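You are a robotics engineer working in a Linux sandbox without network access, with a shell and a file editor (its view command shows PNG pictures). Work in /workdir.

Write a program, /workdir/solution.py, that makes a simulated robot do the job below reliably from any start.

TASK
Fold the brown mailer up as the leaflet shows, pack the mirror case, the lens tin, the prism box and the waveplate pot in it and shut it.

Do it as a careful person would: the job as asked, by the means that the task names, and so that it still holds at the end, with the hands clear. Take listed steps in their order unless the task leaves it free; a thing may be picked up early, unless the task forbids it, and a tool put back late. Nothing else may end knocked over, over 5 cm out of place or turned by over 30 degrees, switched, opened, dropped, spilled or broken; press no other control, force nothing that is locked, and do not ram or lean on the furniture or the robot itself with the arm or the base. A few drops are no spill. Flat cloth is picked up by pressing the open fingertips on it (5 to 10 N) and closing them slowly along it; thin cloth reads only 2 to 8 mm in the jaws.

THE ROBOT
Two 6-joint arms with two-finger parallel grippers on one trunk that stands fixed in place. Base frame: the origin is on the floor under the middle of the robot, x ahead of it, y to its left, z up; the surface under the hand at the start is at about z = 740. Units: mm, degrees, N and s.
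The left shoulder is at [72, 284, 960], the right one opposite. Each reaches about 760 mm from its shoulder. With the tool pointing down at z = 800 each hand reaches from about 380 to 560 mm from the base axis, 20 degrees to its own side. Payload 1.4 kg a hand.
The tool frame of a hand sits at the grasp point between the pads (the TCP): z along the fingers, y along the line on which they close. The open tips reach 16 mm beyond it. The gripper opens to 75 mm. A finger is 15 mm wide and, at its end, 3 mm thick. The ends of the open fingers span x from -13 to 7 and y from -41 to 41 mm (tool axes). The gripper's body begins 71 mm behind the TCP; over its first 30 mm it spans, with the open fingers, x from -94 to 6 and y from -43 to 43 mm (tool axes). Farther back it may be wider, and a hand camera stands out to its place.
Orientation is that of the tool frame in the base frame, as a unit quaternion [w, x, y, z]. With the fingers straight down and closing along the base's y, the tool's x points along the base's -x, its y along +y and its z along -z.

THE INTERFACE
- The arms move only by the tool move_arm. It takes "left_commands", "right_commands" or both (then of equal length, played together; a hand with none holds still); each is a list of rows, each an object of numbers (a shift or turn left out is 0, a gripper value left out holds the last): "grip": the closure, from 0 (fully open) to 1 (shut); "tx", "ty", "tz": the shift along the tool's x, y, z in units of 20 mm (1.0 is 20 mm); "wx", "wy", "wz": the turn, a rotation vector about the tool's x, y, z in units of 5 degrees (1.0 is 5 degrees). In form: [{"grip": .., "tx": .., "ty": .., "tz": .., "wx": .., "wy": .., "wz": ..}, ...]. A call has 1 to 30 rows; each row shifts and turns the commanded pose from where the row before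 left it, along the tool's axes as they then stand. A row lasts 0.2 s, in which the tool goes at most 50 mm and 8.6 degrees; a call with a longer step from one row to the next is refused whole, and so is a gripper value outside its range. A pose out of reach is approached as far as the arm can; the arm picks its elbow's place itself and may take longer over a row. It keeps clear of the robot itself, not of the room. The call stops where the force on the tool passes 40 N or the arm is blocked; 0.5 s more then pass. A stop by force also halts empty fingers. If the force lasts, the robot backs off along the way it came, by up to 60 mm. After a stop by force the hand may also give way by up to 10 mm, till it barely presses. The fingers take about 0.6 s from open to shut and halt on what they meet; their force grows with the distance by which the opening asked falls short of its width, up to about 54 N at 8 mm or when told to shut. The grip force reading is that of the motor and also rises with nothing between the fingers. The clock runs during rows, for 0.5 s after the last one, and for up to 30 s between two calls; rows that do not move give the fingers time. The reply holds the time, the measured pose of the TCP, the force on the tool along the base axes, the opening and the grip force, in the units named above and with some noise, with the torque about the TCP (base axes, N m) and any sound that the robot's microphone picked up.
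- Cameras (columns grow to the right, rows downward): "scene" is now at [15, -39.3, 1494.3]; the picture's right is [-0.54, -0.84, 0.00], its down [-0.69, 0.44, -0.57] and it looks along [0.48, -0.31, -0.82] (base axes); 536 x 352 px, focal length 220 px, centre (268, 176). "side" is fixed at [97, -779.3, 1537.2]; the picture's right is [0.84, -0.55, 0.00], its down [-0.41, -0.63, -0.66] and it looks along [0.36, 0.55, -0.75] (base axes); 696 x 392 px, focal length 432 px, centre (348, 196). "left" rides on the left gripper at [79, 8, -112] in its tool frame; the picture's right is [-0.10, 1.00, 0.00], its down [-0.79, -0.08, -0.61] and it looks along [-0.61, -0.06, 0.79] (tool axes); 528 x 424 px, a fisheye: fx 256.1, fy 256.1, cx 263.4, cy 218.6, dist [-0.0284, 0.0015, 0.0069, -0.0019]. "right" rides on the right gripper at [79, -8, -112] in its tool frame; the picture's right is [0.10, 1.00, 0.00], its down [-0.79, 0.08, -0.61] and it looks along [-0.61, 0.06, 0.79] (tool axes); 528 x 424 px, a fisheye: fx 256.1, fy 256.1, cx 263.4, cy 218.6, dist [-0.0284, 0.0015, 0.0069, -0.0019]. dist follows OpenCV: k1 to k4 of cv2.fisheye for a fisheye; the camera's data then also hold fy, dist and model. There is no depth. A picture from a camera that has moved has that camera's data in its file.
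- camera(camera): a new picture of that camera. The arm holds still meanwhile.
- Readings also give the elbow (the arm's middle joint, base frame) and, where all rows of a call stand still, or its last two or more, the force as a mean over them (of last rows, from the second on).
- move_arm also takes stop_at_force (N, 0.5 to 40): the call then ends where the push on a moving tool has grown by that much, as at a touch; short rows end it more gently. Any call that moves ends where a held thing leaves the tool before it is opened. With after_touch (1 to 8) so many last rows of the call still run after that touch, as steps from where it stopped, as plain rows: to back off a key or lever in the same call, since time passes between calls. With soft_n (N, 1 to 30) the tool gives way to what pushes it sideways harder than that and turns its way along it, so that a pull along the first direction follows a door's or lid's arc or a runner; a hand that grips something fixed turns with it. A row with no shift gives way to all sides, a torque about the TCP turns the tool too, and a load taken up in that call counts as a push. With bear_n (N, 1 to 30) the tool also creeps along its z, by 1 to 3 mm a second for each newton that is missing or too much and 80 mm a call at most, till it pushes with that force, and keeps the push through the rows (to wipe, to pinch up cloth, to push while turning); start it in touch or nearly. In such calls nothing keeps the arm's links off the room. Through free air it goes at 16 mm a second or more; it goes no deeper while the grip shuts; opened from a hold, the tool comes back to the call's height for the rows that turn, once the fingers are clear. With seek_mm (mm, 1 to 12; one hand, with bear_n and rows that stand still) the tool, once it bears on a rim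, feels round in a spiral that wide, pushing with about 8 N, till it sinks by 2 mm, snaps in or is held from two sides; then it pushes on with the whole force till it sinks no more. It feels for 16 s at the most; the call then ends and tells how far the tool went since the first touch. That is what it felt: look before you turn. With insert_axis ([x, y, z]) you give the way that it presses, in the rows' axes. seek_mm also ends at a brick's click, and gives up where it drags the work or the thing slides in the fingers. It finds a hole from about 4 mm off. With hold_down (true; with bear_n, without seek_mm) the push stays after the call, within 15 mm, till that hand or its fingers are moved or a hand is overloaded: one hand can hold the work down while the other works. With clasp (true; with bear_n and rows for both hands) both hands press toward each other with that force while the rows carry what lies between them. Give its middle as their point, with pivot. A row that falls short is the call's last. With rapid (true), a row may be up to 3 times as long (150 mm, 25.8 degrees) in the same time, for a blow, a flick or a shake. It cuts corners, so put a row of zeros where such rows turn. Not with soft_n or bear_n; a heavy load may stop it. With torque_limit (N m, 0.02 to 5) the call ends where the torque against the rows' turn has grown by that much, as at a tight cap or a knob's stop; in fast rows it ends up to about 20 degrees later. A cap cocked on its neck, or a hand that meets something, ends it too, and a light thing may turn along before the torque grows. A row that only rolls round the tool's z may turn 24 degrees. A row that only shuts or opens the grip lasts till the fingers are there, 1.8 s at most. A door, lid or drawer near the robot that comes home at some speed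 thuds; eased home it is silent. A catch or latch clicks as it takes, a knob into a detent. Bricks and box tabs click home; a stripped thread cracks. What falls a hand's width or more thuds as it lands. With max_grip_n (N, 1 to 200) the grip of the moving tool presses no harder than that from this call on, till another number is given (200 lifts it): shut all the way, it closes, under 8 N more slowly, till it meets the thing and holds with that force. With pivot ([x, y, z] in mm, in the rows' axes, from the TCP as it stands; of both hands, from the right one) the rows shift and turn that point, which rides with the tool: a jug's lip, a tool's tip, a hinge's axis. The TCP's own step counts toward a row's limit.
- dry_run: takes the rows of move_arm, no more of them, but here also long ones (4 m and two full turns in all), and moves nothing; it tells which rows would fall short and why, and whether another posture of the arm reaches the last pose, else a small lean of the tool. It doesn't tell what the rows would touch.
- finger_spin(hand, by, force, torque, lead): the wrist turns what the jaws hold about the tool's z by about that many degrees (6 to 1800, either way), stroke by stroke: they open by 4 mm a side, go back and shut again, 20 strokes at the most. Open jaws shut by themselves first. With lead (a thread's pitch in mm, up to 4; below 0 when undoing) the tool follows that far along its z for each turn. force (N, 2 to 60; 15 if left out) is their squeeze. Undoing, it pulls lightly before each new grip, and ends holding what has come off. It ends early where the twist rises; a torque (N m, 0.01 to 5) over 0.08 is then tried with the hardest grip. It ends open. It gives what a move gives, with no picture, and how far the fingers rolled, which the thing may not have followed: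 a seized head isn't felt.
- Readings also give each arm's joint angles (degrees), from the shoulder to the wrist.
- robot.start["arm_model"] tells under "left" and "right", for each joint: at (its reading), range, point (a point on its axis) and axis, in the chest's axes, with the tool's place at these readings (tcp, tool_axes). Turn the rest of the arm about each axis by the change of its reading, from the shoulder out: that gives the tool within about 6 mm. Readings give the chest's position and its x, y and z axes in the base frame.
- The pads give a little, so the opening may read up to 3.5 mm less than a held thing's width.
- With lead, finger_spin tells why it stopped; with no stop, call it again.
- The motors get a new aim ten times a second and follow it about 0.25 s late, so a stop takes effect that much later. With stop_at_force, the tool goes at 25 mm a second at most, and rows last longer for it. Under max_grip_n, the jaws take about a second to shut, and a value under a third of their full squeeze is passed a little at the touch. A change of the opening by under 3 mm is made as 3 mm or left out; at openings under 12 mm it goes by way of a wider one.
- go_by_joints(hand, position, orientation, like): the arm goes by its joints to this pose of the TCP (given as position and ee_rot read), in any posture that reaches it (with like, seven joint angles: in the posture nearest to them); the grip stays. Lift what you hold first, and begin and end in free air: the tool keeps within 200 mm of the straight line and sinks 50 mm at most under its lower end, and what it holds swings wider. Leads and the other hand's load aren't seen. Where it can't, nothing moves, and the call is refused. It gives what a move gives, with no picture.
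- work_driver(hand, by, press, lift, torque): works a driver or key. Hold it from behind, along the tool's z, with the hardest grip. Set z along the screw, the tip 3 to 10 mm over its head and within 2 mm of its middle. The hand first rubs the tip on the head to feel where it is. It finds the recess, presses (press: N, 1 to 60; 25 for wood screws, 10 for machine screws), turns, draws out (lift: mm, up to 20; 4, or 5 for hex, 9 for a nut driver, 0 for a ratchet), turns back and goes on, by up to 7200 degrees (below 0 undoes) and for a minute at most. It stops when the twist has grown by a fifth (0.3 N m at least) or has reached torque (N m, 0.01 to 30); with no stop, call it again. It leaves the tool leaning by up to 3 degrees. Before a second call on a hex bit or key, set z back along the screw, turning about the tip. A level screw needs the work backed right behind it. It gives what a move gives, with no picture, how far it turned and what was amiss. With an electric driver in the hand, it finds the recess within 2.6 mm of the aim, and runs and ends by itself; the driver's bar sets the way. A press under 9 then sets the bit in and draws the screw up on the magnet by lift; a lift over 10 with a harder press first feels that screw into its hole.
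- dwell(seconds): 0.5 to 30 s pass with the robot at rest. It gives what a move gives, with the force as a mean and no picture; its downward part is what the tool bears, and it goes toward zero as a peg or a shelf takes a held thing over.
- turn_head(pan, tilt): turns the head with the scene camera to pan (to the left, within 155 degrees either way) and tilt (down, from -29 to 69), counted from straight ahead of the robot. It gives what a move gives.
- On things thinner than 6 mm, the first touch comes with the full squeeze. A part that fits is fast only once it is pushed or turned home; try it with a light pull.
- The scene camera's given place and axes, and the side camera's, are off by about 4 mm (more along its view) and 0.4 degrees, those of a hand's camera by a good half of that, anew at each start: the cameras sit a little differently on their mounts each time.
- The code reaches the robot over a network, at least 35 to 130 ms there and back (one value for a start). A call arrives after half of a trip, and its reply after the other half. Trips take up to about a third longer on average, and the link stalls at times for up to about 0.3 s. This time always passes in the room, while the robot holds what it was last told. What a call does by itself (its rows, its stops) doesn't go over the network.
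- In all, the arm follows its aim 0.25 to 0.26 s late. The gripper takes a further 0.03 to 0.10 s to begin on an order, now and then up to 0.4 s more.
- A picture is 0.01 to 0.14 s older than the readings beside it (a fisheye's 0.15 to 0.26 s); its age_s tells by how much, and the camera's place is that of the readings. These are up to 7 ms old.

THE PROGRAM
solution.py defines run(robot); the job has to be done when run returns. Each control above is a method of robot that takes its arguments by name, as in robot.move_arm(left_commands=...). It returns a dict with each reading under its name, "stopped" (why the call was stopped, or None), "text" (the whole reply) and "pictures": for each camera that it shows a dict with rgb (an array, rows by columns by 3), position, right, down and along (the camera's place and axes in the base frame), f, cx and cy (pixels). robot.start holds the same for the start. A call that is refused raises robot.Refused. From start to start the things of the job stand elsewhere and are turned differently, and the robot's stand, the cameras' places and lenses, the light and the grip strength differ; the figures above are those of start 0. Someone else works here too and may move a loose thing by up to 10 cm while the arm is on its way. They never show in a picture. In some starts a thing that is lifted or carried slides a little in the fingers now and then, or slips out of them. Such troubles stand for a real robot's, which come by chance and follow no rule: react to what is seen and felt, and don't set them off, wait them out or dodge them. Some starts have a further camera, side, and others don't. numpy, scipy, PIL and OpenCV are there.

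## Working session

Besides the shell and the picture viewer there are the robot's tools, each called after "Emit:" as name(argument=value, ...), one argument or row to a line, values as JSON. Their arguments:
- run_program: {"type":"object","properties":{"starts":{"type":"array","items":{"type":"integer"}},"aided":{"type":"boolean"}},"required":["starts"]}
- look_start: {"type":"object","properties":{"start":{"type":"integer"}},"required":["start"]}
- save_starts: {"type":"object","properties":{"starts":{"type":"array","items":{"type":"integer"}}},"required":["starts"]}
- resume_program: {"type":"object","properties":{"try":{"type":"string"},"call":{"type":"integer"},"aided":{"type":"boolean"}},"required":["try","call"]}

Start 0 reads:
clock: 0.0
left_position: [270.9, -28.8, 954.6]
left_ee_rot: [0.0, 0.002, 1.0, -0.006]
left_contact_force: [0.6, 0.4, 1.0]
left_torque: [0.01, -0.01, -0.03]
left_width: 75.0
left_finger_force: 0.0
left_joint angles: [52.1, 32.6, 0.0, 68.3, 78.6, 89.6, 51.9]
left_elbow: [160.0, 171.9, 1182.1]
right_position: [270.1, -357.0, 952.3]
right_ee_rot: [0.003, -0.004, 1.0, 0.002]
right_contact_force: [0.1, 0.0, 0.0]
right_torque: [0.02, 0.02, -0.01]
right_width: 75.0
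right_finger_force: 0.1
right_joint angles: [-12.7, -2.4, 0.0, 113.2, 69.0, 89.7, -13.2]
right_elbow: [68.9, -302.0, 1224.0]
chest position: [-0.0, -0.0, 960.0]
chest axes: [[1.0, 0.0, 0.0], [0.0, 1.0, 0.0], [0.0, 0.0, 1.0]]
head pan, tilt: [-32.8, 55.2]
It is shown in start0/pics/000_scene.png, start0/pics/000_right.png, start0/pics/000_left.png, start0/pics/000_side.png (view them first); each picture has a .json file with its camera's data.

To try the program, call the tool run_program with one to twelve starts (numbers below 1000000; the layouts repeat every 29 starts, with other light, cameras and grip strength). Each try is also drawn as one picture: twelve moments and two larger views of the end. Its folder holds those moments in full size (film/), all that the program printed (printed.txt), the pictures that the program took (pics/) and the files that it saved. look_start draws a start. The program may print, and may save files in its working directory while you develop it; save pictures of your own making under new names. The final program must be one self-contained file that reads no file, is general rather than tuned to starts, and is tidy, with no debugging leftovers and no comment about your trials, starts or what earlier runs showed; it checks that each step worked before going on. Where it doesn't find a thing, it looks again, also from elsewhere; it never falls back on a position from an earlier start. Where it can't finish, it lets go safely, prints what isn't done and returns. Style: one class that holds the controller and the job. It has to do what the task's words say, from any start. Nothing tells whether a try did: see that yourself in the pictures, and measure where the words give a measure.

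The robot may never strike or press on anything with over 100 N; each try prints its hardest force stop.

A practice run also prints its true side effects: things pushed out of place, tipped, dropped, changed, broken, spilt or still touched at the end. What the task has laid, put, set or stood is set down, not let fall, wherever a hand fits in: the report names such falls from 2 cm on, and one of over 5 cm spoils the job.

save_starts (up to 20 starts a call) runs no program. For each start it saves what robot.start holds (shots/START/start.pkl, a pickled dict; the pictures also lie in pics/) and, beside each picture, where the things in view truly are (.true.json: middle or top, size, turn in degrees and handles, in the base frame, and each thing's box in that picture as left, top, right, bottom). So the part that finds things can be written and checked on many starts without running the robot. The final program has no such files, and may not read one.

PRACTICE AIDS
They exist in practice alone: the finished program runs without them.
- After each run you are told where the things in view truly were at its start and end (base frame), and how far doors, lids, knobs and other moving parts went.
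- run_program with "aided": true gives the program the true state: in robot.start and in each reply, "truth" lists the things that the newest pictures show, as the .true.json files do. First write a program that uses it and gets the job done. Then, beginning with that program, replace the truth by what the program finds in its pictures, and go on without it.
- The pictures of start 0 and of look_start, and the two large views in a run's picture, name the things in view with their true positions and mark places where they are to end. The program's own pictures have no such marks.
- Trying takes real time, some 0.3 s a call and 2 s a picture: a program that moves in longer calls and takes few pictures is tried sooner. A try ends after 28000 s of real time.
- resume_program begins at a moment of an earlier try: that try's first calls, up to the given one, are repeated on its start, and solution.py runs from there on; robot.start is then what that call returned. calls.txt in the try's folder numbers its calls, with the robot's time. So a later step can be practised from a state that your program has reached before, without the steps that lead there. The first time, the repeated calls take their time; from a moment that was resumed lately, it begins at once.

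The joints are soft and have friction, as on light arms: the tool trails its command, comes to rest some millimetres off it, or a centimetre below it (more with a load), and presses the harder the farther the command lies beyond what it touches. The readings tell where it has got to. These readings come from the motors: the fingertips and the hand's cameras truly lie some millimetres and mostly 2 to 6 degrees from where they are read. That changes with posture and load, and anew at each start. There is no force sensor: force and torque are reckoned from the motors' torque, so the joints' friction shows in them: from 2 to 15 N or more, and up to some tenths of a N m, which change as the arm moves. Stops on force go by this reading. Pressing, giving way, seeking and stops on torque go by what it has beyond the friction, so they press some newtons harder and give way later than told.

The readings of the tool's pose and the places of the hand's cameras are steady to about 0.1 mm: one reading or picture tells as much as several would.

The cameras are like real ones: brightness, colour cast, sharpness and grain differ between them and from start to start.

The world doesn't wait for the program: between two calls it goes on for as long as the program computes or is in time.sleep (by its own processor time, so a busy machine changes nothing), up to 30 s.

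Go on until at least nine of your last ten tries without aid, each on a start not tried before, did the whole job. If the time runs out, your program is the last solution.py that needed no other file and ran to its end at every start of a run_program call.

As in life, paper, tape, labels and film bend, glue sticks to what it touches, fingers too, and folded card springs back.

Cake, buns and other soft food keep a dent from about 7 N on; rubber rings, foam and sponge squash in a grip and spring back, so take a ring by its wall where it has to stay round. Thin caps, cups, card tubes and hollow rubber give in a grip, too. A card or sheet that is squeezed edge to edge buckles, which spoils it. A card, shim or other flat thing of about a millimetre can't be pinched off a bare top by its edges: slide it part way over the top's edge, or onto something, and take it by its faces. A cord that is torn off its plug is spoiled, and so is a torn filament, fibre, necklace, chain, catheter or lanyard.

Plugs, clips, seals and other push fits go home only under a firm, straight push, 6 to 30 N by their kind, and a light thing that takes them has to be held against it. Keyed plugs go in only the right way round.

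```bash
cd /workdir; ls -laR . | head -50; for f in start0/pics/*.json; do echo $f; cat $f; echo; done; nproc; free -g; python3 -c "import cv2, scipy, numpy; print(cv2.__version__, scipy.__version__, numpy.__version__)"; pip list 2>/dev/null
```

```text
.:
total 16
drwxr-xr-x  4 agent agent 4096 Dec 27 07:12 .
drwxr-xr-x 22 root  root  4096 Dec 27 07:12 ..
drwxr-xr-x  2 agent agent 4096 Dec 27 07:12 pics
drwxr-xr-x  3 agent agent 4096 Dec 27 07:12 start0

./pics:
total 8
drwxr-xr-x 2 agent agent 4096 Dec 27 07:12 .
drwxr-xr-x 4 agent agent 4096 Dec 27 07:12 ..

./start0:
total 12
drwxr-xr-x 3 agent agent 4096 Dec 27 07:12 .
drwxr-xr-x 4 agent agent 4096 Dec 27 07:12 ..
drwxr-xr-x 2 agent agent 4096 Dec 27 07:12 pics

./start0/pics:
total 1340
drwxr-xr-x 2 agent agent   4096 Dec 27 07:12 .
drwxr-xr-x 3 agent agent   4096 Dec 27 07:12 ..
-rw-r--r-- 1 agent agent    274 Jan  1  1970 000_left.json
-rw-r--r-- 1 agent agent 291958 Jan  1  1970 000_left.png
-rw-r--r-- 1 agent agent    274 Jan  1  1970 000_right.json
-rw-r--r-- 1 agent agent 345177 Jan  1  1970 000_right.png
-rw-r--r-- 1 agent agent    196 Jan  1  1970 000_scene.json
-rw-r--r-- 1 agent agent 306208 Jan  1  1970 000_scene.png
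-rw-r--r-- 1 agent agent    193 Jan  1  1970 000_side.json
-rw-r--r-- 1 agent agent 393696 Jan  1  1970 000_side.png
start0/pics/000_left.json
{"position": [190.5, -19.4, 1067.6], "right": [0.1018, 0.9948, -0.0105], "down": [0.7867, -0.074, 0.6128], "along": [0.6088, -0.0706, -0.7901], "f": 256.1, "cx": 263.4, "cy": 218.6, "fy": 256.1, "dist": [-0.0284, 0.0015, 0.0069, -0.0019], "model": "fisheye", "age_s": 0.194}
start0/pics/000_right.json
{"position": [190.6, -365.4, 1063.4], "right": [-0.1054, 0.9944, 0.0044], "down": [0.7834, 0.0803, 0.6162], "along": [0.6125, 0.0684, -0.7875], "f": 256.1, "cx": 263.4, "cy": 218.6, "fy": 256.1, "dist": [-0.0284, 0.0015, 0.0069, -0.0019], "model": "fisheye", "age_s": 0.181}
start0/pics/000_scene.json
{"position": [15.0, -39.3, 1494.3], "right": [-0.5411, -0.8409, 0.0], "down": [-0.6905, 0.4444, -0.5707], "along": [0.4799, -0.3088, -0.8211], "f": 220.5, "cx": 268.0, "cy": 176.0, "age_s": 0.112}
start0/pics/000_side.json
{"position": [97.0, -779.3, 1537.2], "right": [0.838, -0.5457, 0.0], "down": [-0.4117, -0.6322, -0.6563], "along": [0.3582, 0.55, -0.7545], "f": 432.5, "cx": 348.0, "cy": 196.0, "age_s": 0.094}
2
               total        used        free      shared  buff/cache   available
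Mem:               3           0           3           0           0           3
Swap:              0           0           0
4.12.0 1.16.1 2.3.5
```

View /workdir/start0/pics/000_scene.png

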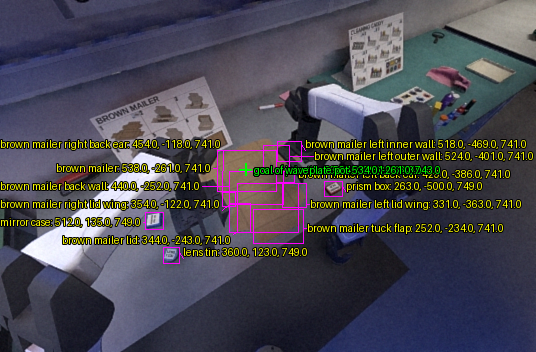

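View /workdir/start0/pics/000_right.png

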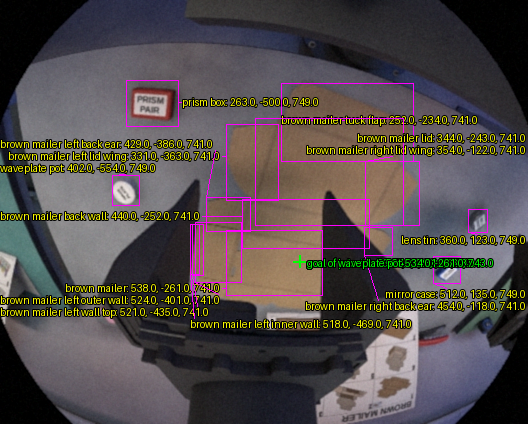

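View /workdir/start0/pics/000_left.png

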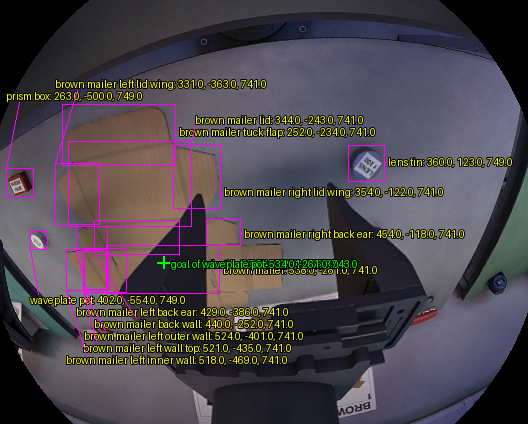

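View /workdir/start0/pics/000_side.png

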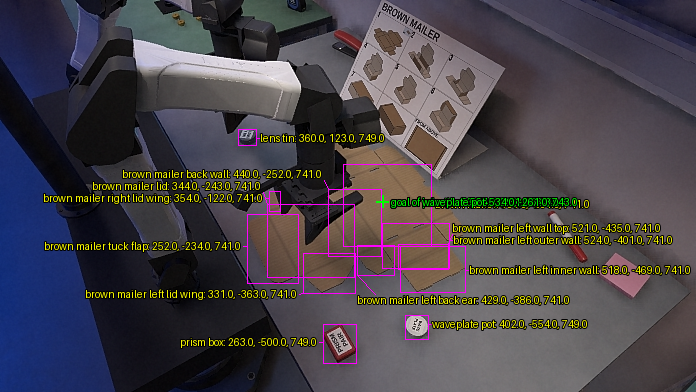

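Emit:
save_starts(
  starts=[0,1,2,3,4,5,6,7,8,9,10,11,12,13,14,15,16,17,18,19],
)

```text
shots/0: start.pkl, pics/000_scene.true.json, pics/000_right.true.json, pics/000_left.true.json, pics/000_side.true.json
shots/1: start.pkl, pics/000_scene.true.json, pics/000_right.true.json, pics/000_left.true.json, pics/000_side.true.json
shots/2: start.pkl, pics/000_scene.true.json, pics/000_right.true.json, pics/000_left.true.json, pics/000_side.true.json
shots/3: start.pkl, pics/000_scene.true.json, pics/000_right.true.json, pics/000_left.true.json, pics/000_side.true.json
shots/4: start.pkl, pics/000_scene.true.json, pics/000_right.true.json, pics/000_left.true.json, pics/000_side.true.json
shots/5: start.pkl, pics/000_scene.true.json, pics/000_right.true.json, pics/000_left.true.json, pics/000_side.true.json
shots/6: start.pkl, pics/000_scene.true.json, pics/000_right.true.json, pics/000_left.true.json, pics/000_side.true.json
shots/7: start.pkl, pics/000_scene.true.json, pics/000_right.true.json, pics/000_left.true.json, pics/000_side.true.json
shots/8: start.pkl, pics/000_scene.true.json, pics/000_right.true.json, pics/000_left.true.json, pics/000_side.true.json
shots/9: start.pkl, pics/000_scene.true.json, pics/000_right.true.json, pics/000_left.true.json, pics/000_side.true.json
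shots/10: start.pkl, pics/000_scene.true.json, pics/000_right.true.json, pics/000_left.true.json, pics/000_side.true.json
shots/11: start.pkl, pics/000_scene.true.json, pics/000_right.true.json, pics/000_left.true.json, pics/000_side.true.json
shots/12: start.pkl, pics/000_scene.true.json, pics/000_right.true.json, pics/000_left.true.json, pics/000_side.true.json
shots/13: start.pkl, pics/000_scene.true.json, pics/000_right.true.json, pics/000_left.true.json, pics/000_side.true.json
shots/14: start.pkl, pics/000_scene.true.json, pics/000_right.true.json, pics/000_left.true.json, pics/000_side.true.json
shots/15: start.pkl, pics/000_scene.true.json, pics/000_right.true.json, pics/000_left.true.json, pics/000_side.true.json
shots/16: start.pkl, pics/000_scene.true.json, pics/000_right.true.json, pics/000_left.true.json, pics/000_side.true.json
shots/17: start.pkl, pics/000_scene.true.json, pics/000_right.true.json, pics/000_left.true.json, pics/000_side.true.json
shots/18: start.pkl, pics/000_scene.true.json, pics/000_right.true.json, pics/000_left.true.json, pics/000_side.true.json
shots/19: start.pkl, pics/000_scene.true.json, pics/000_right.true.json, pics/000_left.true.json, pics/000_side.true.json
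```

```bash
cd /workdir; ls -R shots/0; cat shots/0/pics/000_side.true.json; echo; python3 -c "
import pickle
s=pickle.load(open('shots/0/start.pkl','rb'))
for k,v in s.items():
    if k=='pictures':
        for c,p in v.items(): print(c,{a:(b if a!='rgb' else b.shape) for a,b in p.items()})
    else: print(k,':',v)
"
```

```text
shots/0:
pics
start.pkl

shots/0/pics:
000_left.json
000_left.png
000_left.true.json
000_right.json
000_right.png
000_right.true.json
000_scene.json
000_scene.png
000_scene.true.json
000_side.json
000_side.png
000_side.true.json
{"time_s": 0.0, "things": [{"name": "brown mailer", "centre": [538.0, -261.0, 741.0], "size": [216.0, 133.0, 3.0], "yaw": 85.0, "tilt": 0, "foot_top_z": [740.0, 743.0], "box": [343, 164, 431, 246]}, {"name": "mirror case", "centre": [512.0, 135.0, 749.0], "size": [52.0, 52.0, 18.0], "yaw": -21.0, "tilt": 0, "foot_top_z": [740.0, 758.0]}, {"name": "brown mailer inside", "top": [534.0, -261.0, 743.0], "size": [172.0, 106.0], "yaw": 85.0}, {"name": "lens tin", "centre": [360.0, 123.0, 749.0], "size": [48.0, 48.0, 18.0], "yaw": -129.0, "tilt": 0, "foot_top_z": [740.0, 758.0], "box": [238, 129, 256, 145]}, {"name": "prism box", "centre": [263.0, -500.0, 749.0], "size": [58.0, 40.0, 18.0], "yaw": 87.0, "tilt": 0, "foot_top_z": [740.0, 758.0], "box": [323, 324, 356, 363]}, {"name": "waveplate pot", "centre": [402.0, -554.0, 749.0], "size": [42.0, 42.0, 18.0], "yaw": -146.0, "tilt": 0, "foot_top_z": [740.0, 758.0], "box": [405, 315, 428, 339]}, {"name": "brown mailer left lid wing", "centre": [331.0, -363.0, 741.0], "handles": [[315.0, -383.0, 741.0]], "moves": "turns", "axis": [-1.0, 0.1, 0.0], "pivot": [337.0, -339.0, 741.0], "now": 0.0, "shut_open": [90.0, 0.0], "box": [303, 253, 355, 293]}, {"name": "brown mailer tuck flap",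 "centre": [252.0, -234.0, 741.0], "handles": [[232.0, -232.0, 741.0]], "moves": "turns", "axis": [0.1, 1.0, 0.0], "pivot": [280.0, -236.0, 741.0], "now": -0.0, "shut_open": [90.0, 0.0], "box": [247, 214, 298, 283]}, {"name": "brown mailer right lid wing", "centre": [354.0, -122.0, 741.0], "handles": [[342.0, -99.0, 741.0]], "moves": "turns", "axis": [1.0, -0.1, 0.0], "pivot": [355.0, -146.0, 741.0], "now": 0.0, "shut_open": [90.0, 0.0], "box": [269, 191, 280, 211]}, {"name": "brown mailer lid", "centre": [344.0, -243.0, 741.0], "moves": "turns", "axis": [0.1, 1.0, 0.0], "pivot": [409.0, -249.0, 741.0], "now": 0.0, "shut_open": [90.0, 0.0], "box": [267, 204, 354, 277]}, {"name": "brown mailer left back ear", "centre": [429.0, -386.0, 741.0], "handles": [[430.0, -411.0, 741.0]], "moves": "turns", "axis": [-1.0, 0.1, 0.0], "pivot": [429.0, -356.0, 741.0], "now": 0.0, "shut_open": [90.0, 0.0], "box": [357, 245, 394, 275]}, {"name": "brown mailer back wall", "centre": [440.0, -252.0, 741.0], "moves": "turns", "axis": [0.1, 1.0, 0.0], "pivot": [472.0, -255.0, 741.0], "now": -0.0, "shut_open": [90.0, 0.0], "box": [328, 189, 381, 256]}, {"name": "brown mailer right back ear", "centre": [454.0, -118.0, 741.0], "handles": [[461.0, -94.0, 741.0]], "moves": "turns", "axis": [1.0, -0.1, 0.0], "pivot": [449.0, -147.0, 741.0], "now": 0.0, "shut_open": [90.0, 0.0]}, {"name": "brown mailer left outer wall", "centre": [524.0, -401.0, 741.0], "moves": "turns", "axis": [-1.0, 0.1, 0.0], "pivot": [527.0, -369.0, 741.0], "now": 0.0, "shut_open": [90.0, 0.0], "box": [382, 223, 449, 268]}, {"name": "brown mailer left wall top", "centre": [521.0, -435.0, 741.0], "moves": "turns", "axis": [-1.0, 0.1, 0.0], "pivot": [521.0, -432.0, 741.0], "now": 0.0, "shut_open": [90.0, 0.0], "box": [398, 244, 448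, 269]}, {"name": "brown mailer left inner wall", "centre": [518.0, -469.0, 741.0], "handles": [[516.0, -493.0, 741.0]], "moves": "turns", "axis": [-1.0, 0.1, 0.0], "pivot": [521.0, -439.0, 741.0], "now": 0.0, "shut_open": [90.0, 0.0], "box": [400, 246, 465, 292]}]}
stopped : None
text : clock: 0.0
left_position: [270.9, -28.8, 954.6]
left_ee_rot: [0.0, 0.002, 1.0, -0.006]
left_contact_force: [0.6, 0.4, 1.0]
left_torque: [0.01, -0.01, -0.03]
left_width: 75.0
left_finger_force: 0.0
left_joint angles: [52.1, 32.6, 0.0, 68.3, 78.6, 89.6, 51.9]
left_elbow: [160.0, 171.9, 1182.1]
right_position: [270.1, -357.0, 952.3]
right_ee_rot: [0.003, -0.004, 1.0, 0.002]
right_contact_force: [0.1, 0.0, 0.0]
right_torque: [0.02, 0.02, -0.01]
right_width: 75.0
right_finger_force: 0.1
right_joint angles: [-12.7, -2.4, 0.0, 113.2, 69.0, 89.7, -13.2]
right_elbow: [68.9, -302.0, 1224.0]
chest position: [-0.0, -0.0, 960.0]
chest axes: [[1.0, 0.0, 0.0], [0.0, 1.0, 0.0], [0.0, 0.0, 1.0]]
head pan, tilt: [-32.8, 55.2]
clock : 0.0
left_position : [270.9, -28.8, 954.6]
left_ee_rot : [0.0, 0.002, 1.0, -0.006]
left_contact_force : [0.6, 0.4, 1.0]
left_torque : [0.01, -0.01, -0.03]
left_width : 75.0
left_finger_force : 0.0
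left_joint angles : [52.1, 32.6, 0.0, 68.3, 78.6, 89.6, 51.9]
left_elbow : [160.0, 171.9, 1182.1]
right_position : [270.1, -357.0, 952.3]
right_ee_rot : [0.003, -0.004, 1.0, 0.002]
right_contact_force : [0.1, 0.0, 0.0]
right_torque : [0.02, 0.02, -0.01]
right_width : 75.0
right_finger_force : 0.1
right_joint angles : [-12.7, -2.4, 0.0, 113.2, 69.0, 89.7, -13.2]
right_elbow : [68.9, -302.0, 1224.0]
chest position : [-0.0, -0.0, 960.0]
chest axes : [[1.0, 0.0, 0.0], [0.0, 1.0, 0.0], [0.0, 0.0, 1.0]]
head pan, tilt : [-32.8, 55.2]
scene {'position': array([  15. ,  -39.3, 1494.3]), 'right': array([-0.5411, -0.8409,  0.    ]), 'down': array([-0.6905,  0.4444, -0.5707]), 'along': array([ 0.4799, -0.3088, -0.8211]), 'f': 220.5, 'cx': 268.0, 'cy': 176.0, 'age_s': 0.112, 'rgb': (352, 536, 3)}
right {'position': array([ 190.6, -365.4, 1063.4]), 'right': array([-0.1054,  0.9944,  0.0044]), 'down': array([0.7834, 0.0803, 0.6162]), 'along': array([ 0.6125,  0.0684, -0.7875]), 'f': 256.1, 'cx': 263.4, 'cy': 218.6, 'fy': 256.1, 'dist': array([-0.0284,  0.0015,  0.0069, -0.0019]), 'model': 'fisheye', 'age_s': 0.181, 'rgb': (424, 528, 3)}
left {'position': array([ 190.5,  -19.4, 1067.6]), 'right': array([ 0.1018,  0.9948, -0.0105]), 'down': array([ 0.7867, -0.074 ,  0.6128]), 'along': array([ 0.6088, -0.0706, -0.7901]), 'f': 256.1, 'cx': 263.4, 'cy': 218.6, 'fy': 256.1, 'dist': array([-0.0284,  0.0015,  0.0069, -0.0019]), 'model': 'fisheye', 'age_s': 0.194, 'rgb': (424, 528, 3)}
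side {'position': array([  97. , -779.3, 1537.2]), 'right': array([ 0.838 , -0.5457,  0.    ]), 'down': array([-0.4117, -0.6322, -0.6563]), 'along': array([ 0.3582,  0.55  , -0.7545]), 'f': 432.5, 'cx': 348.0, 'cy': 196.0, 'age_s': 0.094, 'rgb': (392, 696, 3)}
arm_model : {'left': {'at': [52.07, 32.6, 0.0, 68.28, 78.62, 89.57, 51.85], 'range': [[-148.0, 173.0], [-88.0, 118.0], [0.0, 0.0], [2.0, 175.0], [-88.0, 88.0], [2.0, 178.0], [-118.0, 118.0]], 'point': [[60.0, 300.0, -40.9], [72.3, 284.2, 0.0], [72.3, 284.2, 0.0], [159.7, 172.0, 222.4], [314.6, -26.7, 235.1], [339.3, -58.3, 161.5], [315.0, -27.6, 125.8]], 'axis': [[0.0, 0.0, -1.0], [0.7887, 0.6147, 0.0], [0.0, 0.0, 0.0], [0.7887, 0.6147, 0.0], [0.7887, 0.6147, 0.0], [0.6147, -0.7887, 0.0088], [0.0005, 0.0116, 0.9999]], 'slides': [False, False, False, False, False, False, False], 'tcp': [270.9, -28.9, -5.2], 'tool_axes': [[-1.0, 0.0038, 0.0005], [0.0038, 0.9999, -0.0116], [-0.0005, -0.0116, -0.9999]]}, 'right': {'at': [-12.74, -2.41, 0.0, 113.23, 68.97, 89.72, -13.22], 'range': [[-148.0, 173.0], [-88.0, 118.0], [0.0, 0.0], [2.0, 175.0], [-88.0, 88.0], [2.0, 178.0], [-118.0, 118.0]], 'point': [[60.0, -300.0, -40.9], [79.5, -304.4, 0.0], [79.5, -304.4, 0.0], [68.7, -301.9, 263.8], [312.9, -357.1, 232.8], [351.6, -365.9, 158.9], [313.3, -357.1, 123.5]], 'axis': [[0.0, 0.0, 1.0], [0.2205, 0.9754, 0.0], [0.0, 0.0, 0.0], [0.2205, 0.9754, 0.0], [0.2205, 0.9754, 0.0], [-0.9754, 0.2205, -0.0036], [0.0046, 0.0039, -1.0]], 'slides': [False, False, False, False, False, False, False], 'tcp': [269.9, -356.9, -7.7], 'tool_axes': [[-1.0, -0.0084, -0.0046], [-0.0084, 1.0, 0.0039], [0.0046, 0.0039, -1.0]]}}
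```

```bash
cd /workdir; mkdir -p tmp; python3 -c "
import json,glob,pickle
for s in range(20):
    d={}
    for f in glob.glob(f'shots/{s}/pics/*.true.json'):
        for t in json.load(open(f))['things']: d[t['name']]=t
    st=pickle.load(open(f'shots/{s}/start.pkl','rb'))
    print(s, list(st['pictures']), st['left_position'], st['right_position'], st['head pan, tilt'], st['chest position'])
    for n,t in d.items():
        if 'moves' not in t: print('   ',n,t.get('centre',t.get('top')),t['size'],t['yaw'])
"
python3 -c "
from PIL import Image
im=Image.open('/workdir/shots/0/pics/000_side.png'); im.crop((330,0,520,190)).resize((1140,1140),Image.LANCZOS).save('/workdir/tmp/a.png')
"
```

```text
0 ['scene', 'right', 'left', 'side'] [270.9, -28.8, 954.6] [270.1, -357.0, 952.3] [-32.8, 55.2] [-0.0, -0.0, 960.0]
    brown mailer [538.0, -261.0, 741.0] [216.0, 133.0, 3.0] 85.0
    mirror case [512.0, 135.0, 749.0] [52.0, 52.0, 18.0] -21.0
    brown mailer inside [534.0, -261.0, 743.0] [172.0, 106.0] 85.0
    lens tin [360.0, 123.0, 749.0] [48.0, 48.0, 18.0] -129.0
    prism box [263.0, -500.0, 749.0] [58.0, 40.0, 18.0] 87.0
    waveplate pot [402.0, -554.0, 749.0] [42.0, 42.0, 18.0] -146.0
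1 ['scene', 'right', 'left', 'side'] [320.4, 230.6, 1017.9] [321.0, -91.9, 953.5] [12.9, 64.9] [0.0, 0.0, 959.9]
    brown mailer [347.0, 71.0, 741.0] [216.0, 133.0, 3.0] -144.0
    mirror case [359.0, 414.0, 749.0] [52.0, 52.0, 18.0] -21.0
    brown mailer inside [349.0, 68.0, 743.0] [172.0, 106.0] -144.0
    lens tin [439.0, 345.0, 749.0] [48.0, 48.0, 18.0] -77.0
    prism box [283.0, -267.0, 749.0] [58.0, 40.0, 18.0] 44.0
    waveplate pot [377.0, -278.0, 749.0] [42.0, 42.0, 18.0] -108.0
2 ['scene', 'right', 'left', 'side'] [305.6, 388.3, 988.4] [314.5, -237.6, 995.3] [-14.0, 62.9] [-0.0, -0.0, 960.1]
    brown mailer [284.0, -136.0, 741.0] [216.0, 133.0, 3.0] -103.0
    mirror case [463.0, 261.0, 749.0] [52.0, 52.0, 18.0] 135.0
    brown mailer inside [288.0, -137.0, 743.0] [172.0, 106.0] -103.0
    lens tin [436.0, 147.0, 749.0] [48.0, 48.0, 18.0] -37.0
    prism box [272.0, -500.0, 749.0] [58.0, 40.0, 18.0] 2.0
    waveplate pot [523.0, -392.0, 749.0] [42.0, 42.0, 18.0] -74.0
3 ['scene', 'right', 'left', 'side'] [272.6, 9.4, 954.2] [272.5, -284.7, 980.5] [-16.0, 58.8] [-0.2, 0.0, 959.9]
    brown mailer [418.0, -189.0, 741.0] [216.0, 133.0, 3.0] -72.0
    mirror case [323.0, 125.0, 749.0] [52.0, 52.0, 18.0] 155.0
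    brown mailer inside [421.0, -188.0, 743.0] [172.0, 106.0] -72.0
    lens tin [499.0, 149.0, 749.0] [48.0, 48.0, 18.0] 101.0
    prism box [352.0, -511.0, 749.0] [58.0, 40.0, 18.0] -78.0
    waveplate pot [661.0, -354.0, 749.0] [42.0, 42.0, 18.0] 134.0
4 ['scene', 'right', 'left', 'side'] [334.7, 514.3, 954.1] [360.6, -160.0, 953.3] [4.9, 61.6] [0.1, -0.2, 960.0]
    brown mailer [354.0, -49.0, 741.0] [216.0, 133.0, 3.0] -111.0
    mirror case [290.0, 457.0, 749.0] [52.0, 52.0, 18.0] 21.0
    brown mailer inside [357.0, -50.0, 743.0] [172.0, 106.0] -111.0
    lens tin [594.0, 343.0, 749.0] [48.0, 48.0, 18.0] 16.0
    prism box [282.0, -377.0, 749.0] [58.0, 40.0, 18.0] -80.0
    waveplate pot [400.0, -373.0, 749.0] [42.0, 42.0, 18.0] -71.0
5 ['scene', 'right', 'left', 'side'] [274.1, 1.2, 954.2] [357.6, -293.8, 953.2] [-22.2, 60.0] [0.0, 0.1, 960.1]
    brown mailer [532.0, -169.0, 741.0] [216.0, 133.0, 3.0] 129.0
    mirror case [449.0, 212.0, 749.0] [52.0, 52.0, 18.0] -101.0
    brown mailer inside [529.0, -171.0, 743.0] [172.0, 106.0] 129.0
    lens tin [414.0, 131.0, 749.0] [48.0, 48.0, 18.0] 52.0
    prism box [355.0, -576.0, 749.0] [58.0, 40.0, 18.0] 11.0
    waveplate pot [317.0, -497.0, 749.0] [42.0, 42.0, 18.0] -130.0
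6 ['scene', 'right', 'left', 'side'] [269.7, -34.9, 955.3] [256.6, -296.4, 1013.5] [-8.8, 59.9] [-0.1, 0.1, 960.1]
    brown mailer [349.0, -241.0, 741.0] [216.0, 133.0, 3.0] -28.0
    mirror case [298.0, 94.0, 749.0] [52.0, 52.0, 18.0] -113.0
    brown mailer inside [351.0, -238.0, 743.0] [172.0, 106.0] -28.0
    lens tin [409.0, 220.0, 749.0] [48.0, 48.0, 18.0] 157.0
    prism box [256.0, -434.0, 749.0] [58.0, 40.0, 18.0] -64.0
    waveplate pot [503.0, -478.0, 749.0] [42.0, 42.0, 18.0] -150.0
7 ['scene', 'right', 'left', 'side'] [263.1, 72.0, 992.9] [272.4, -192.3, 1024.8] [-14.5, 61.4] [-0.1, -0.0, 960.0]
    brown mailer [325.0, -87.0, 741.0] [216.0, 133.0, 3.0] -95.0
    mirror case [441.0, 304.0, 749.0] [52.0, 52.0, 18.0] -98.0
    brown mailer inside [329.0, -87.0, 743.0] [172.0, 106.0] -95.0
    lens tin [351.0, 282.0, 749.0] [48.0, 48.0, 18.0] -175.0
    prism box [318.0, -484.0, 749.0] [58.0, 40.0, 18.0] 102.0
    waveplate pot [517.0, -318.0, 749.0] [42.0, 42.0, 18.0] -139.0
8 ['scene', 'right', 'left', 'side'] [269.6, 37.3, 953.1] [308.3, -248.0, 952.3] [-14.5, 63.3] [0.0, 0.1, 959.9]
    brown mailer [291.0, -105.0, 741.0] [216.0, 133.0, 3.0] -57.0
    mirror case [245.0, 230.0, 749.0] [52.0, 52.0, 18.0] -118.0
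    brown mailer inside [294.0, -103.0, 743.0] [172.0, 106.0] -57.0
    lens tin [394.0, 190.0, 749.0] [48.0, 48.0, 18.0] 110.0
    prism box [192.0, -333.0, 749.0] [58.0, 40.0, 18.0] -9.0
    waveplate pot [306.0, -447.0, 749.0] [42.0, 42.0, 18.0] 104.0
9 ['scene', 'right', 'left', 'side'] [258.8, 84.1, 1016.9] [356.4, -167.5, 952.5] [-9.9, 65.4] [0.0, -0.2, 960.1]
    brown mailer [311.0, -14.0, 741.0] [216.0, 133.0, 3.0] -81.0
    mirror case [489.0, 344.0, 749.0] [52.0, 52.0, 18.0] 61.0
    brown mailer inside [315.0, -13.0, 743.0] [172.0, 106.0] -81.0
    lens tin [349.0, 282.0, 749.0] [48.0, 48.0, 18.0] 167.0
    prism box [367.0, -501.0, 749.0] [58.0, 40.0, 18.0] 165.0
    waveplate pot [300.0, -354.0, 749.0] [42.0, 42.0, 18.0] 52.0
10 ['scene', 'right', 'left', 'side'] [308.1, 130.3, 1012.2] [312.4, -109.4, 953.2] [2.9, 60.4] [0.1, 0.1, 960.0]
    brown mailer [525.0, 65.0, 741.0] [216.0, 133.0, 3.0] 44.0
    mirror case [457.0, 386.0, 749.0] [52.0, 52.0, 18.0] 78.0
    brown mailer inside [522.0, 67.0, 743.0] [172.0, 106.0] 44.0
    lens tin [684.0, 326.0, 749.0] [48.0, 48.0, 18.0] -7.0
    prism box [390.0, -381.0, 749.0] [58.0, 40.0, 18.0] 173.0
    waveplate pot [473.0, -243.0, 749.0] [42.0, 42.0, 18.0] -31.0
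11 ['scene', 'right', 'left', 'side'] [317.1, 103.2, 979.1] [381.7, -192.0, 952.6] [-12.0, 58.2] [0.0, 0.0, 960.1]
    brown mailer [533.0, -39.0, 741.0] [216.0, 133.0, 3.0] 110.0
    mirror case [454.0, 286.0, 749.0] [52.0, 52.0, 18.0] -77.0
    brown mailer inside [530.0, -41.0, 743.0] [172.0, 106.0] 110.0
    lens tin [548.0, 246.0, 749.0] [48.0, 48.0, 18.0] 105.0
    prism box [360.0, -413.0, 749.0] [58.0, 40.0, 18.0] 36.0
    waveplate pot [549.0, -420.0, 749.0] [42.0, 42.0, 18.0] -77.0
12 ['scene', 'right', 'left', 'side'] [291.5, 563.8, 952.1] [258.3, -80.8, 1019.0] [7.8, 53.8] [-0.0, 0.1, 959.9]
    brown mailer [439.0, 67.0, 741.0] [216.0, 133.0, 3.0] -72.0
    mirror case [642.0, 506.0, 749.0] [52.0, 52.0, 18.0] 175.0
    brown mailer inside [443.0, 68.0, 743.0] [172.0, 106.0] -72.0
    lens tin [539.0, 325.0, 749.0] [48.0, 48.0, 18.0] 98.0
    prism box [532.0, -349.0, 749.0] [58.0, 40.0, 18.0] 117.0
    waveplate pot [330.0, -178.0, 749.0] [42.0, 42.0, 18.0] -56.0
13 ['scene', 'right', 'left', 'side'] [273.2, 20.4, 978.7] [215.1, -510.8, 978.0] [-8.9, 58.9] [0.0, -0.0, 959.8]
    brown mailer [471.0, -135.0, 741.0] [216.0, 133.0, 3.0] -110.0
    mirror case [508.0, 185.0, 749.0] [52.0, 52.0, 18.0] 147.0
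    brown mailer inside [475.0, -137.0, 743.0] [172.0, 106.0] -110.0
    lens tin [411.0, 215.0, 749.0] [48.0, 48.0, 18.0] -9.0
    prism box [419.0, -436.0, 749.0] [58.0, 40.0, 18.0] 35.0
    waveplate pot [568.0, -432.0, 749.0] [42.0, 42.0, 18.0] 151.0
14 ['scene', 'right', 'left', 'side'] [266.4, 55.9, 952.7] [372.5, -309.3, 952.3] [-7.7, 64.3] [-0.1, -0.2, 960.0]
    brown mailer [361.0, -73.0, 741.0] [216.0, 133.0, 3.0] -87.0
    mirror case [383.0, 287.0, 749.0] [52.0, 52.0, 18.0] 171.0
    brown mailer inside [365.0, -73.0, 743.0] [172.0, 106.0] -87.0
    lens tin [254.0, 229.0, 749.0] [48.0, 48.0, 18.0] -18.0
    prism box [434.0, -528.0, 749.0] [58.0, 40.0, 18.0] -136.0
    waveplate pot [348.0, -389.0, 749.0] [42.0, 42.0, 18.0] -166.0
15 ['scene', 'right', 'left', 'side'] [349.2, 239.0, 953.2] [270.3, -42.6, 953.1] [16.2, 64.8] [-0.1, 0.1, 959.9]
    brown mailer [349.0, 90.0, 741.0] [216.0, 133.0, 3.0] -150.0
    mirror case [260.0, 483.0, 749.0] [52.0, 52.0, 18.0] -171.0
    brown mailer inside [351.0, 87.0, 743.0] [172.0, 106.0] -150.0
    lens tin [407.0, 419.0, 749.0] [48.0, 48.0, 18.0] 56.0
    prism box [356.0, -328.0, 749.0] [58.0, 40.0, 18.0] 31.0
    waveplate pot [327.0, -242.0, 749.0] [42.0, 42.0, 18.0] -72.0
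16 ['scene', 'right', 'left', 'side'] [316.6, 110.3, 953.2] [350.2, -180.9, 952.9] [-8.9, 57.7] [-0.0, -0.1, 959.9]
    brown mailer [521.0, -100.0, 741.0] [216.0, 133.0, 3.0] 131.0
    mirror case [517.0, 205.0, 749.0] [52.0, 52.0, 18.0] 67.0
    brown mailer inside [518.0, -103.0, 743.0] [172.0, 106.0] 131.0
    lens tin [419.0, 303.0, 749.0] [48.0, 48.0, 18.0] -155.0
    prism box [378.0, -418.0, 749.0] [58.0, 40.0, 18.0] -179.0
    waveplate pot [542.0, -377.0, 749.0] [42.0, 42.0, 18.0] -74.0
17 ['scene', 'right', 'left', 'side'] [267.8, 48.1, 997.8] [288.8, -167.3, 1012.7] [1.4, 60.8] [0.0, -0.0, 959.9]
    brown mailer [387.0, -51.0, 741.0] [216.0, 133.0, 3.0] -102.0
    mirror case [407.0, 279.0, 749.0] [52.0, 52.0, 18.0] -20.0
    brown mailer inside [391.0, -52.0, 743.0] [172.0, 106.0] -102.0
    lens tin [580.0, 131.0, 749.0] [48.0, 48.0, 18.0] -86.0
    prism box [534.0, -320.0, 749.0] [58.0, 40.0, 18.0] -11.0
    waveplate pot [546.0, -396.0, 749.0] [42.0, 42.0, 18.0] 139.0
18 ['scene', 'right', 'left', 'side'] [265.0, 461.7, 1000.4] [305.7, -132.3, 1008.5] [4.0, 59.4] [-0.1, 0.1, 960.0]
    brown mailer [404.0, -1.0, 741.0] [216.0, 133.0, 3.0] -136.0
    mirror case [502.0, 282.0, 749.0] [52.0, 52.0, 18.0] -100.0
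    brown mailer inside [407.0, -4.0, 743.0] [172.0, 106.0] -136.0
    lens tin [655.0, 394.0, 749.0] [48.0, 48.0, 18.0] 68.0
    prism box [348.0, -338.0, 749.0] [58.0, 40.0, 18.0] -42.0
    waveplate pot [550.0, -366.0, 749.0] [42.0, 42.0, 18.0] 75.0
19 ['scene', 'right', 'left', 'side'] [269.3, 40.4, 1003.4] [380.4, -292.4, 953.3] [-9.4, 63.5] [0.0, -0.0, 960.0]
    brown mailer [425.0, -120.0, 741.0] [216.0, 133.0, 3.0] -41.0
    mirror case [375.0, 221.0, 749.0] [52.0, 52.0, 18.0] 93.0
    brown mailer inside [427.0, -117.0, 743.0] [172.0, 106.0] -41.0
    lens tin [273.0, 229.0, 749.0] [48.0, 48.0, 18.0] -122.0
    prism box [358.0, -388.0, 749.0] [58.0, 40.0, 18.0] -140.0
    waveplate pot [349.0, -499.0, 749.0] [42.0, 42.0, 18.0] -19.0
```

View /workdir/tmp/a.png

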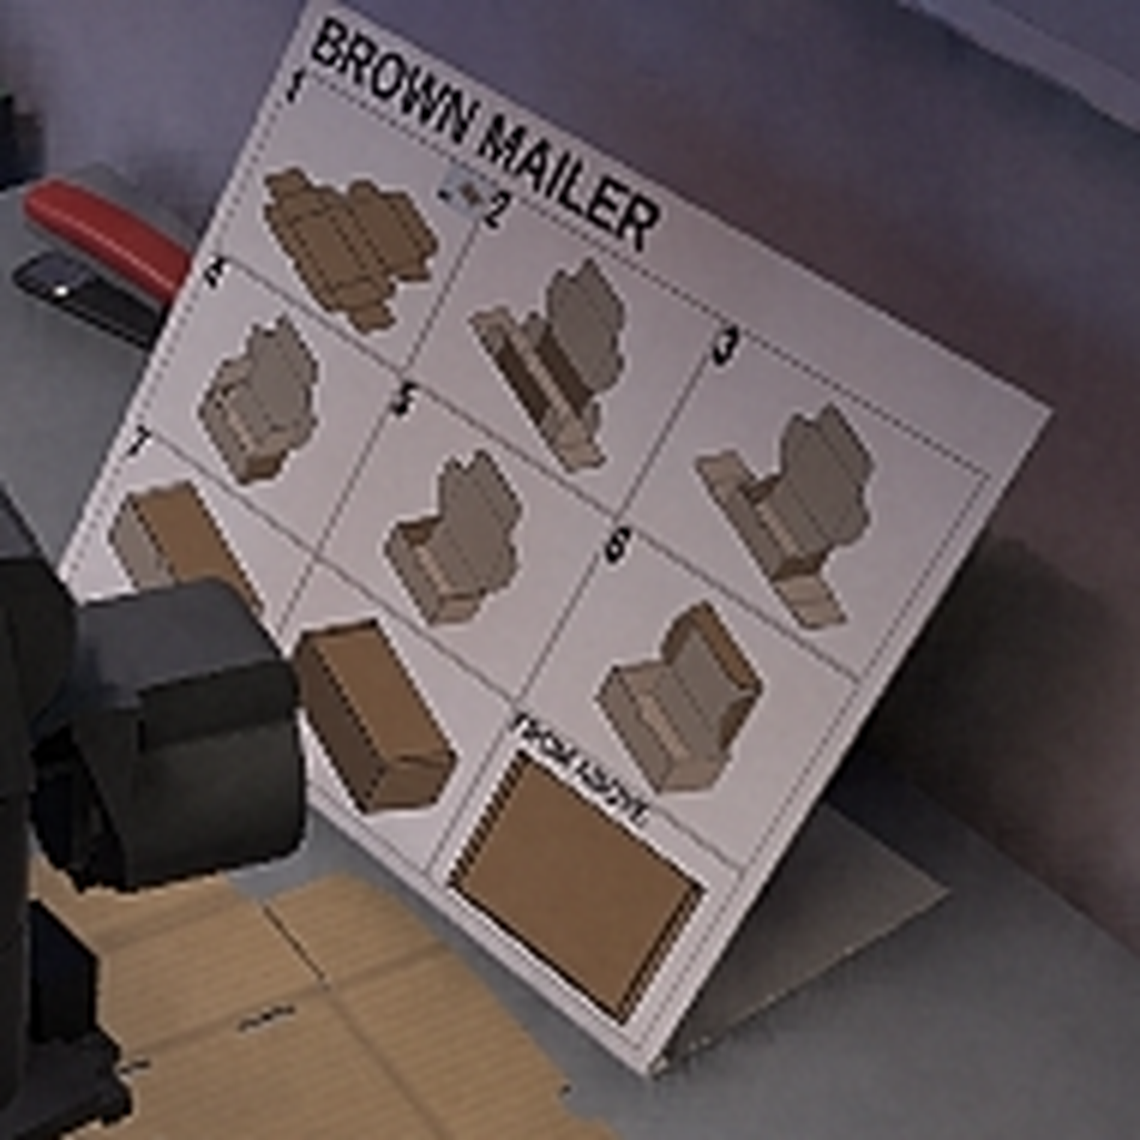

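```bash
cd /workdir; python3 -c "
from PIL import Image
W=Image.new('RGB',(696*3,392*4))
for i in range(12):
    W.paste(Image.open(f'shots/{i}/pics/000_side.png'),((i%3)*696,(i//3)*392))
W.save('tmp/a.png')
W=Image.new('RGB',(536*4,352*5))
for i in range(20):
    W.paste(Image.open(f'shots/{i}/pics/000_scene.png'),((i%4)*536,(i//4)*352))
W.save('tmp/b.png')
"
python3 -c "
import json,glob,pickle,numpy as np,collections
acc=collections.defaultdict(list)
for s in range(20):
    d={}
    for f in glob.glob(f'shots/{s}/pics/*.true.json'):
        for t in json.load(open(f))['things']: d[t['name']]=t
    m=d['brown mailer']; a=np.radians(m['yaw']); R=np.array([[np.cos(a),-np.sin(a),0],[np.sin(a),np.cos(a),0],[0,0,1]]); c=np.array(m['centre'])
    for n,t in d.items():
        if 'moves' in t:
            acc[n].append(np.r_[(np.array(t['centre'])-c)@R,(np.array(t['pivot'])-c)@R,np.array(t['axis'])@R,(np.array(t.get('handles',[c])[0])-c)@R,t['shut_open'],t['now']])
    acc['inside'].append((np.array(d['brown mailer inside']['top'])-c)@R)
np.set_printoptions(precision=1,suppress=True,linewidth=200)
for n,v in sorted(acc.items()): print(n.ljust(32),len(v),np.mean(v,0))
"
```

```text
brown mailer back wall           13 [ 0.2 98.   0.   0.  66.2  0.   1.  -0.   0.   0.   0.   0.  90.   0.   0. ]
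brown mailer front wall          13 [ -0.2 -97.9   0.   -0.2 -66.6   0.   -1.    0.    0.    0.    0.    0.   90.    0.    0. ]
brown mailer left back ear       12 [-134.9   96.9    0.  -104.8   98.8    0.     0.     1.     0.  -159.3   92.8    0.    90.     0.     0. ]
brown mailer left front ear      12 [-135.   -96.7    0.  -105.   -98.8    0.     0.     1.     0.  -159.7  -92.7    0.    90.     0.     0. ]
brown mailer left inner wall     11 [-209.2    0.2    0.  -178.2    0.     0.     0.     1.     0.  -232.3    0.2    0.    90.     0.     0. ]
brown mailer left lid wing       7 [-120.7  196.1    0.   -96.5  192.7    0.     0.     1.     0.  -142.8  210.5    0.    90.     0.     0. ]
brown mailer left outer wall     14 [-140.     0.1    0.  -108.5    0.2    0.     0.     1.     0.     0.     0.     0.    90.     0.     0. ]
brown mailer left wall top       13 [-175.     0.2    0.  -171.4    0.2    0.     0.     1.     0.     0.     0.     0.    90.     0.     0. ]
brown mailer lid                 10 [  0.5 194.3   0.    0.4 129.3   0.    1.   -0.    0.    0.    0.    0.   90.    0.    0. ]
brown mailer right back ear      13 [134.8  96.4   0.  104.9  98.4   0.   -0.   -1.    0.  159.6  92.2   0.   90.    0.    0. ]
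brown mailer right front ear     13 [134.7 -96.9   0.  104.7 -99.    0.    0.   -1.    0.  159.4 -92.9   0.   90.    0.    0. ]
brown mailer right inner wall    17 [209.2  -0.2   0.  178.1  -0.3   0.   -0.   -1.    0.  232.3  -0.4   0.   90.    0.    0. ]
brown mailer right lid wing      11 [121.1 195.8   0.   97.4 192.4   0.   -0.   -1.    0.  143.3 210.    0.   90.    0.    0. ]
brown mailer right outer wall    17 [139.9  -0.3   0.  108.2  -0.4   0.   -0.   -1.    0.    0.    0.    0.   90.    0.    0. ]
brown mailer right wall top      17 [174.9  -0.2   0.  171.2  -0.3   0.   -0.   -1.    0.    0.    0.    0.   90.    0.    0. ]
brown mailer tuck flap           7 [  0.7 287.2   0.    0.6 258.8   0.    1.   -0.    0.    0.7 307.1   0.   90.    0.    0. ]
inside                           20 [-0.1  3.8  2. ]
```

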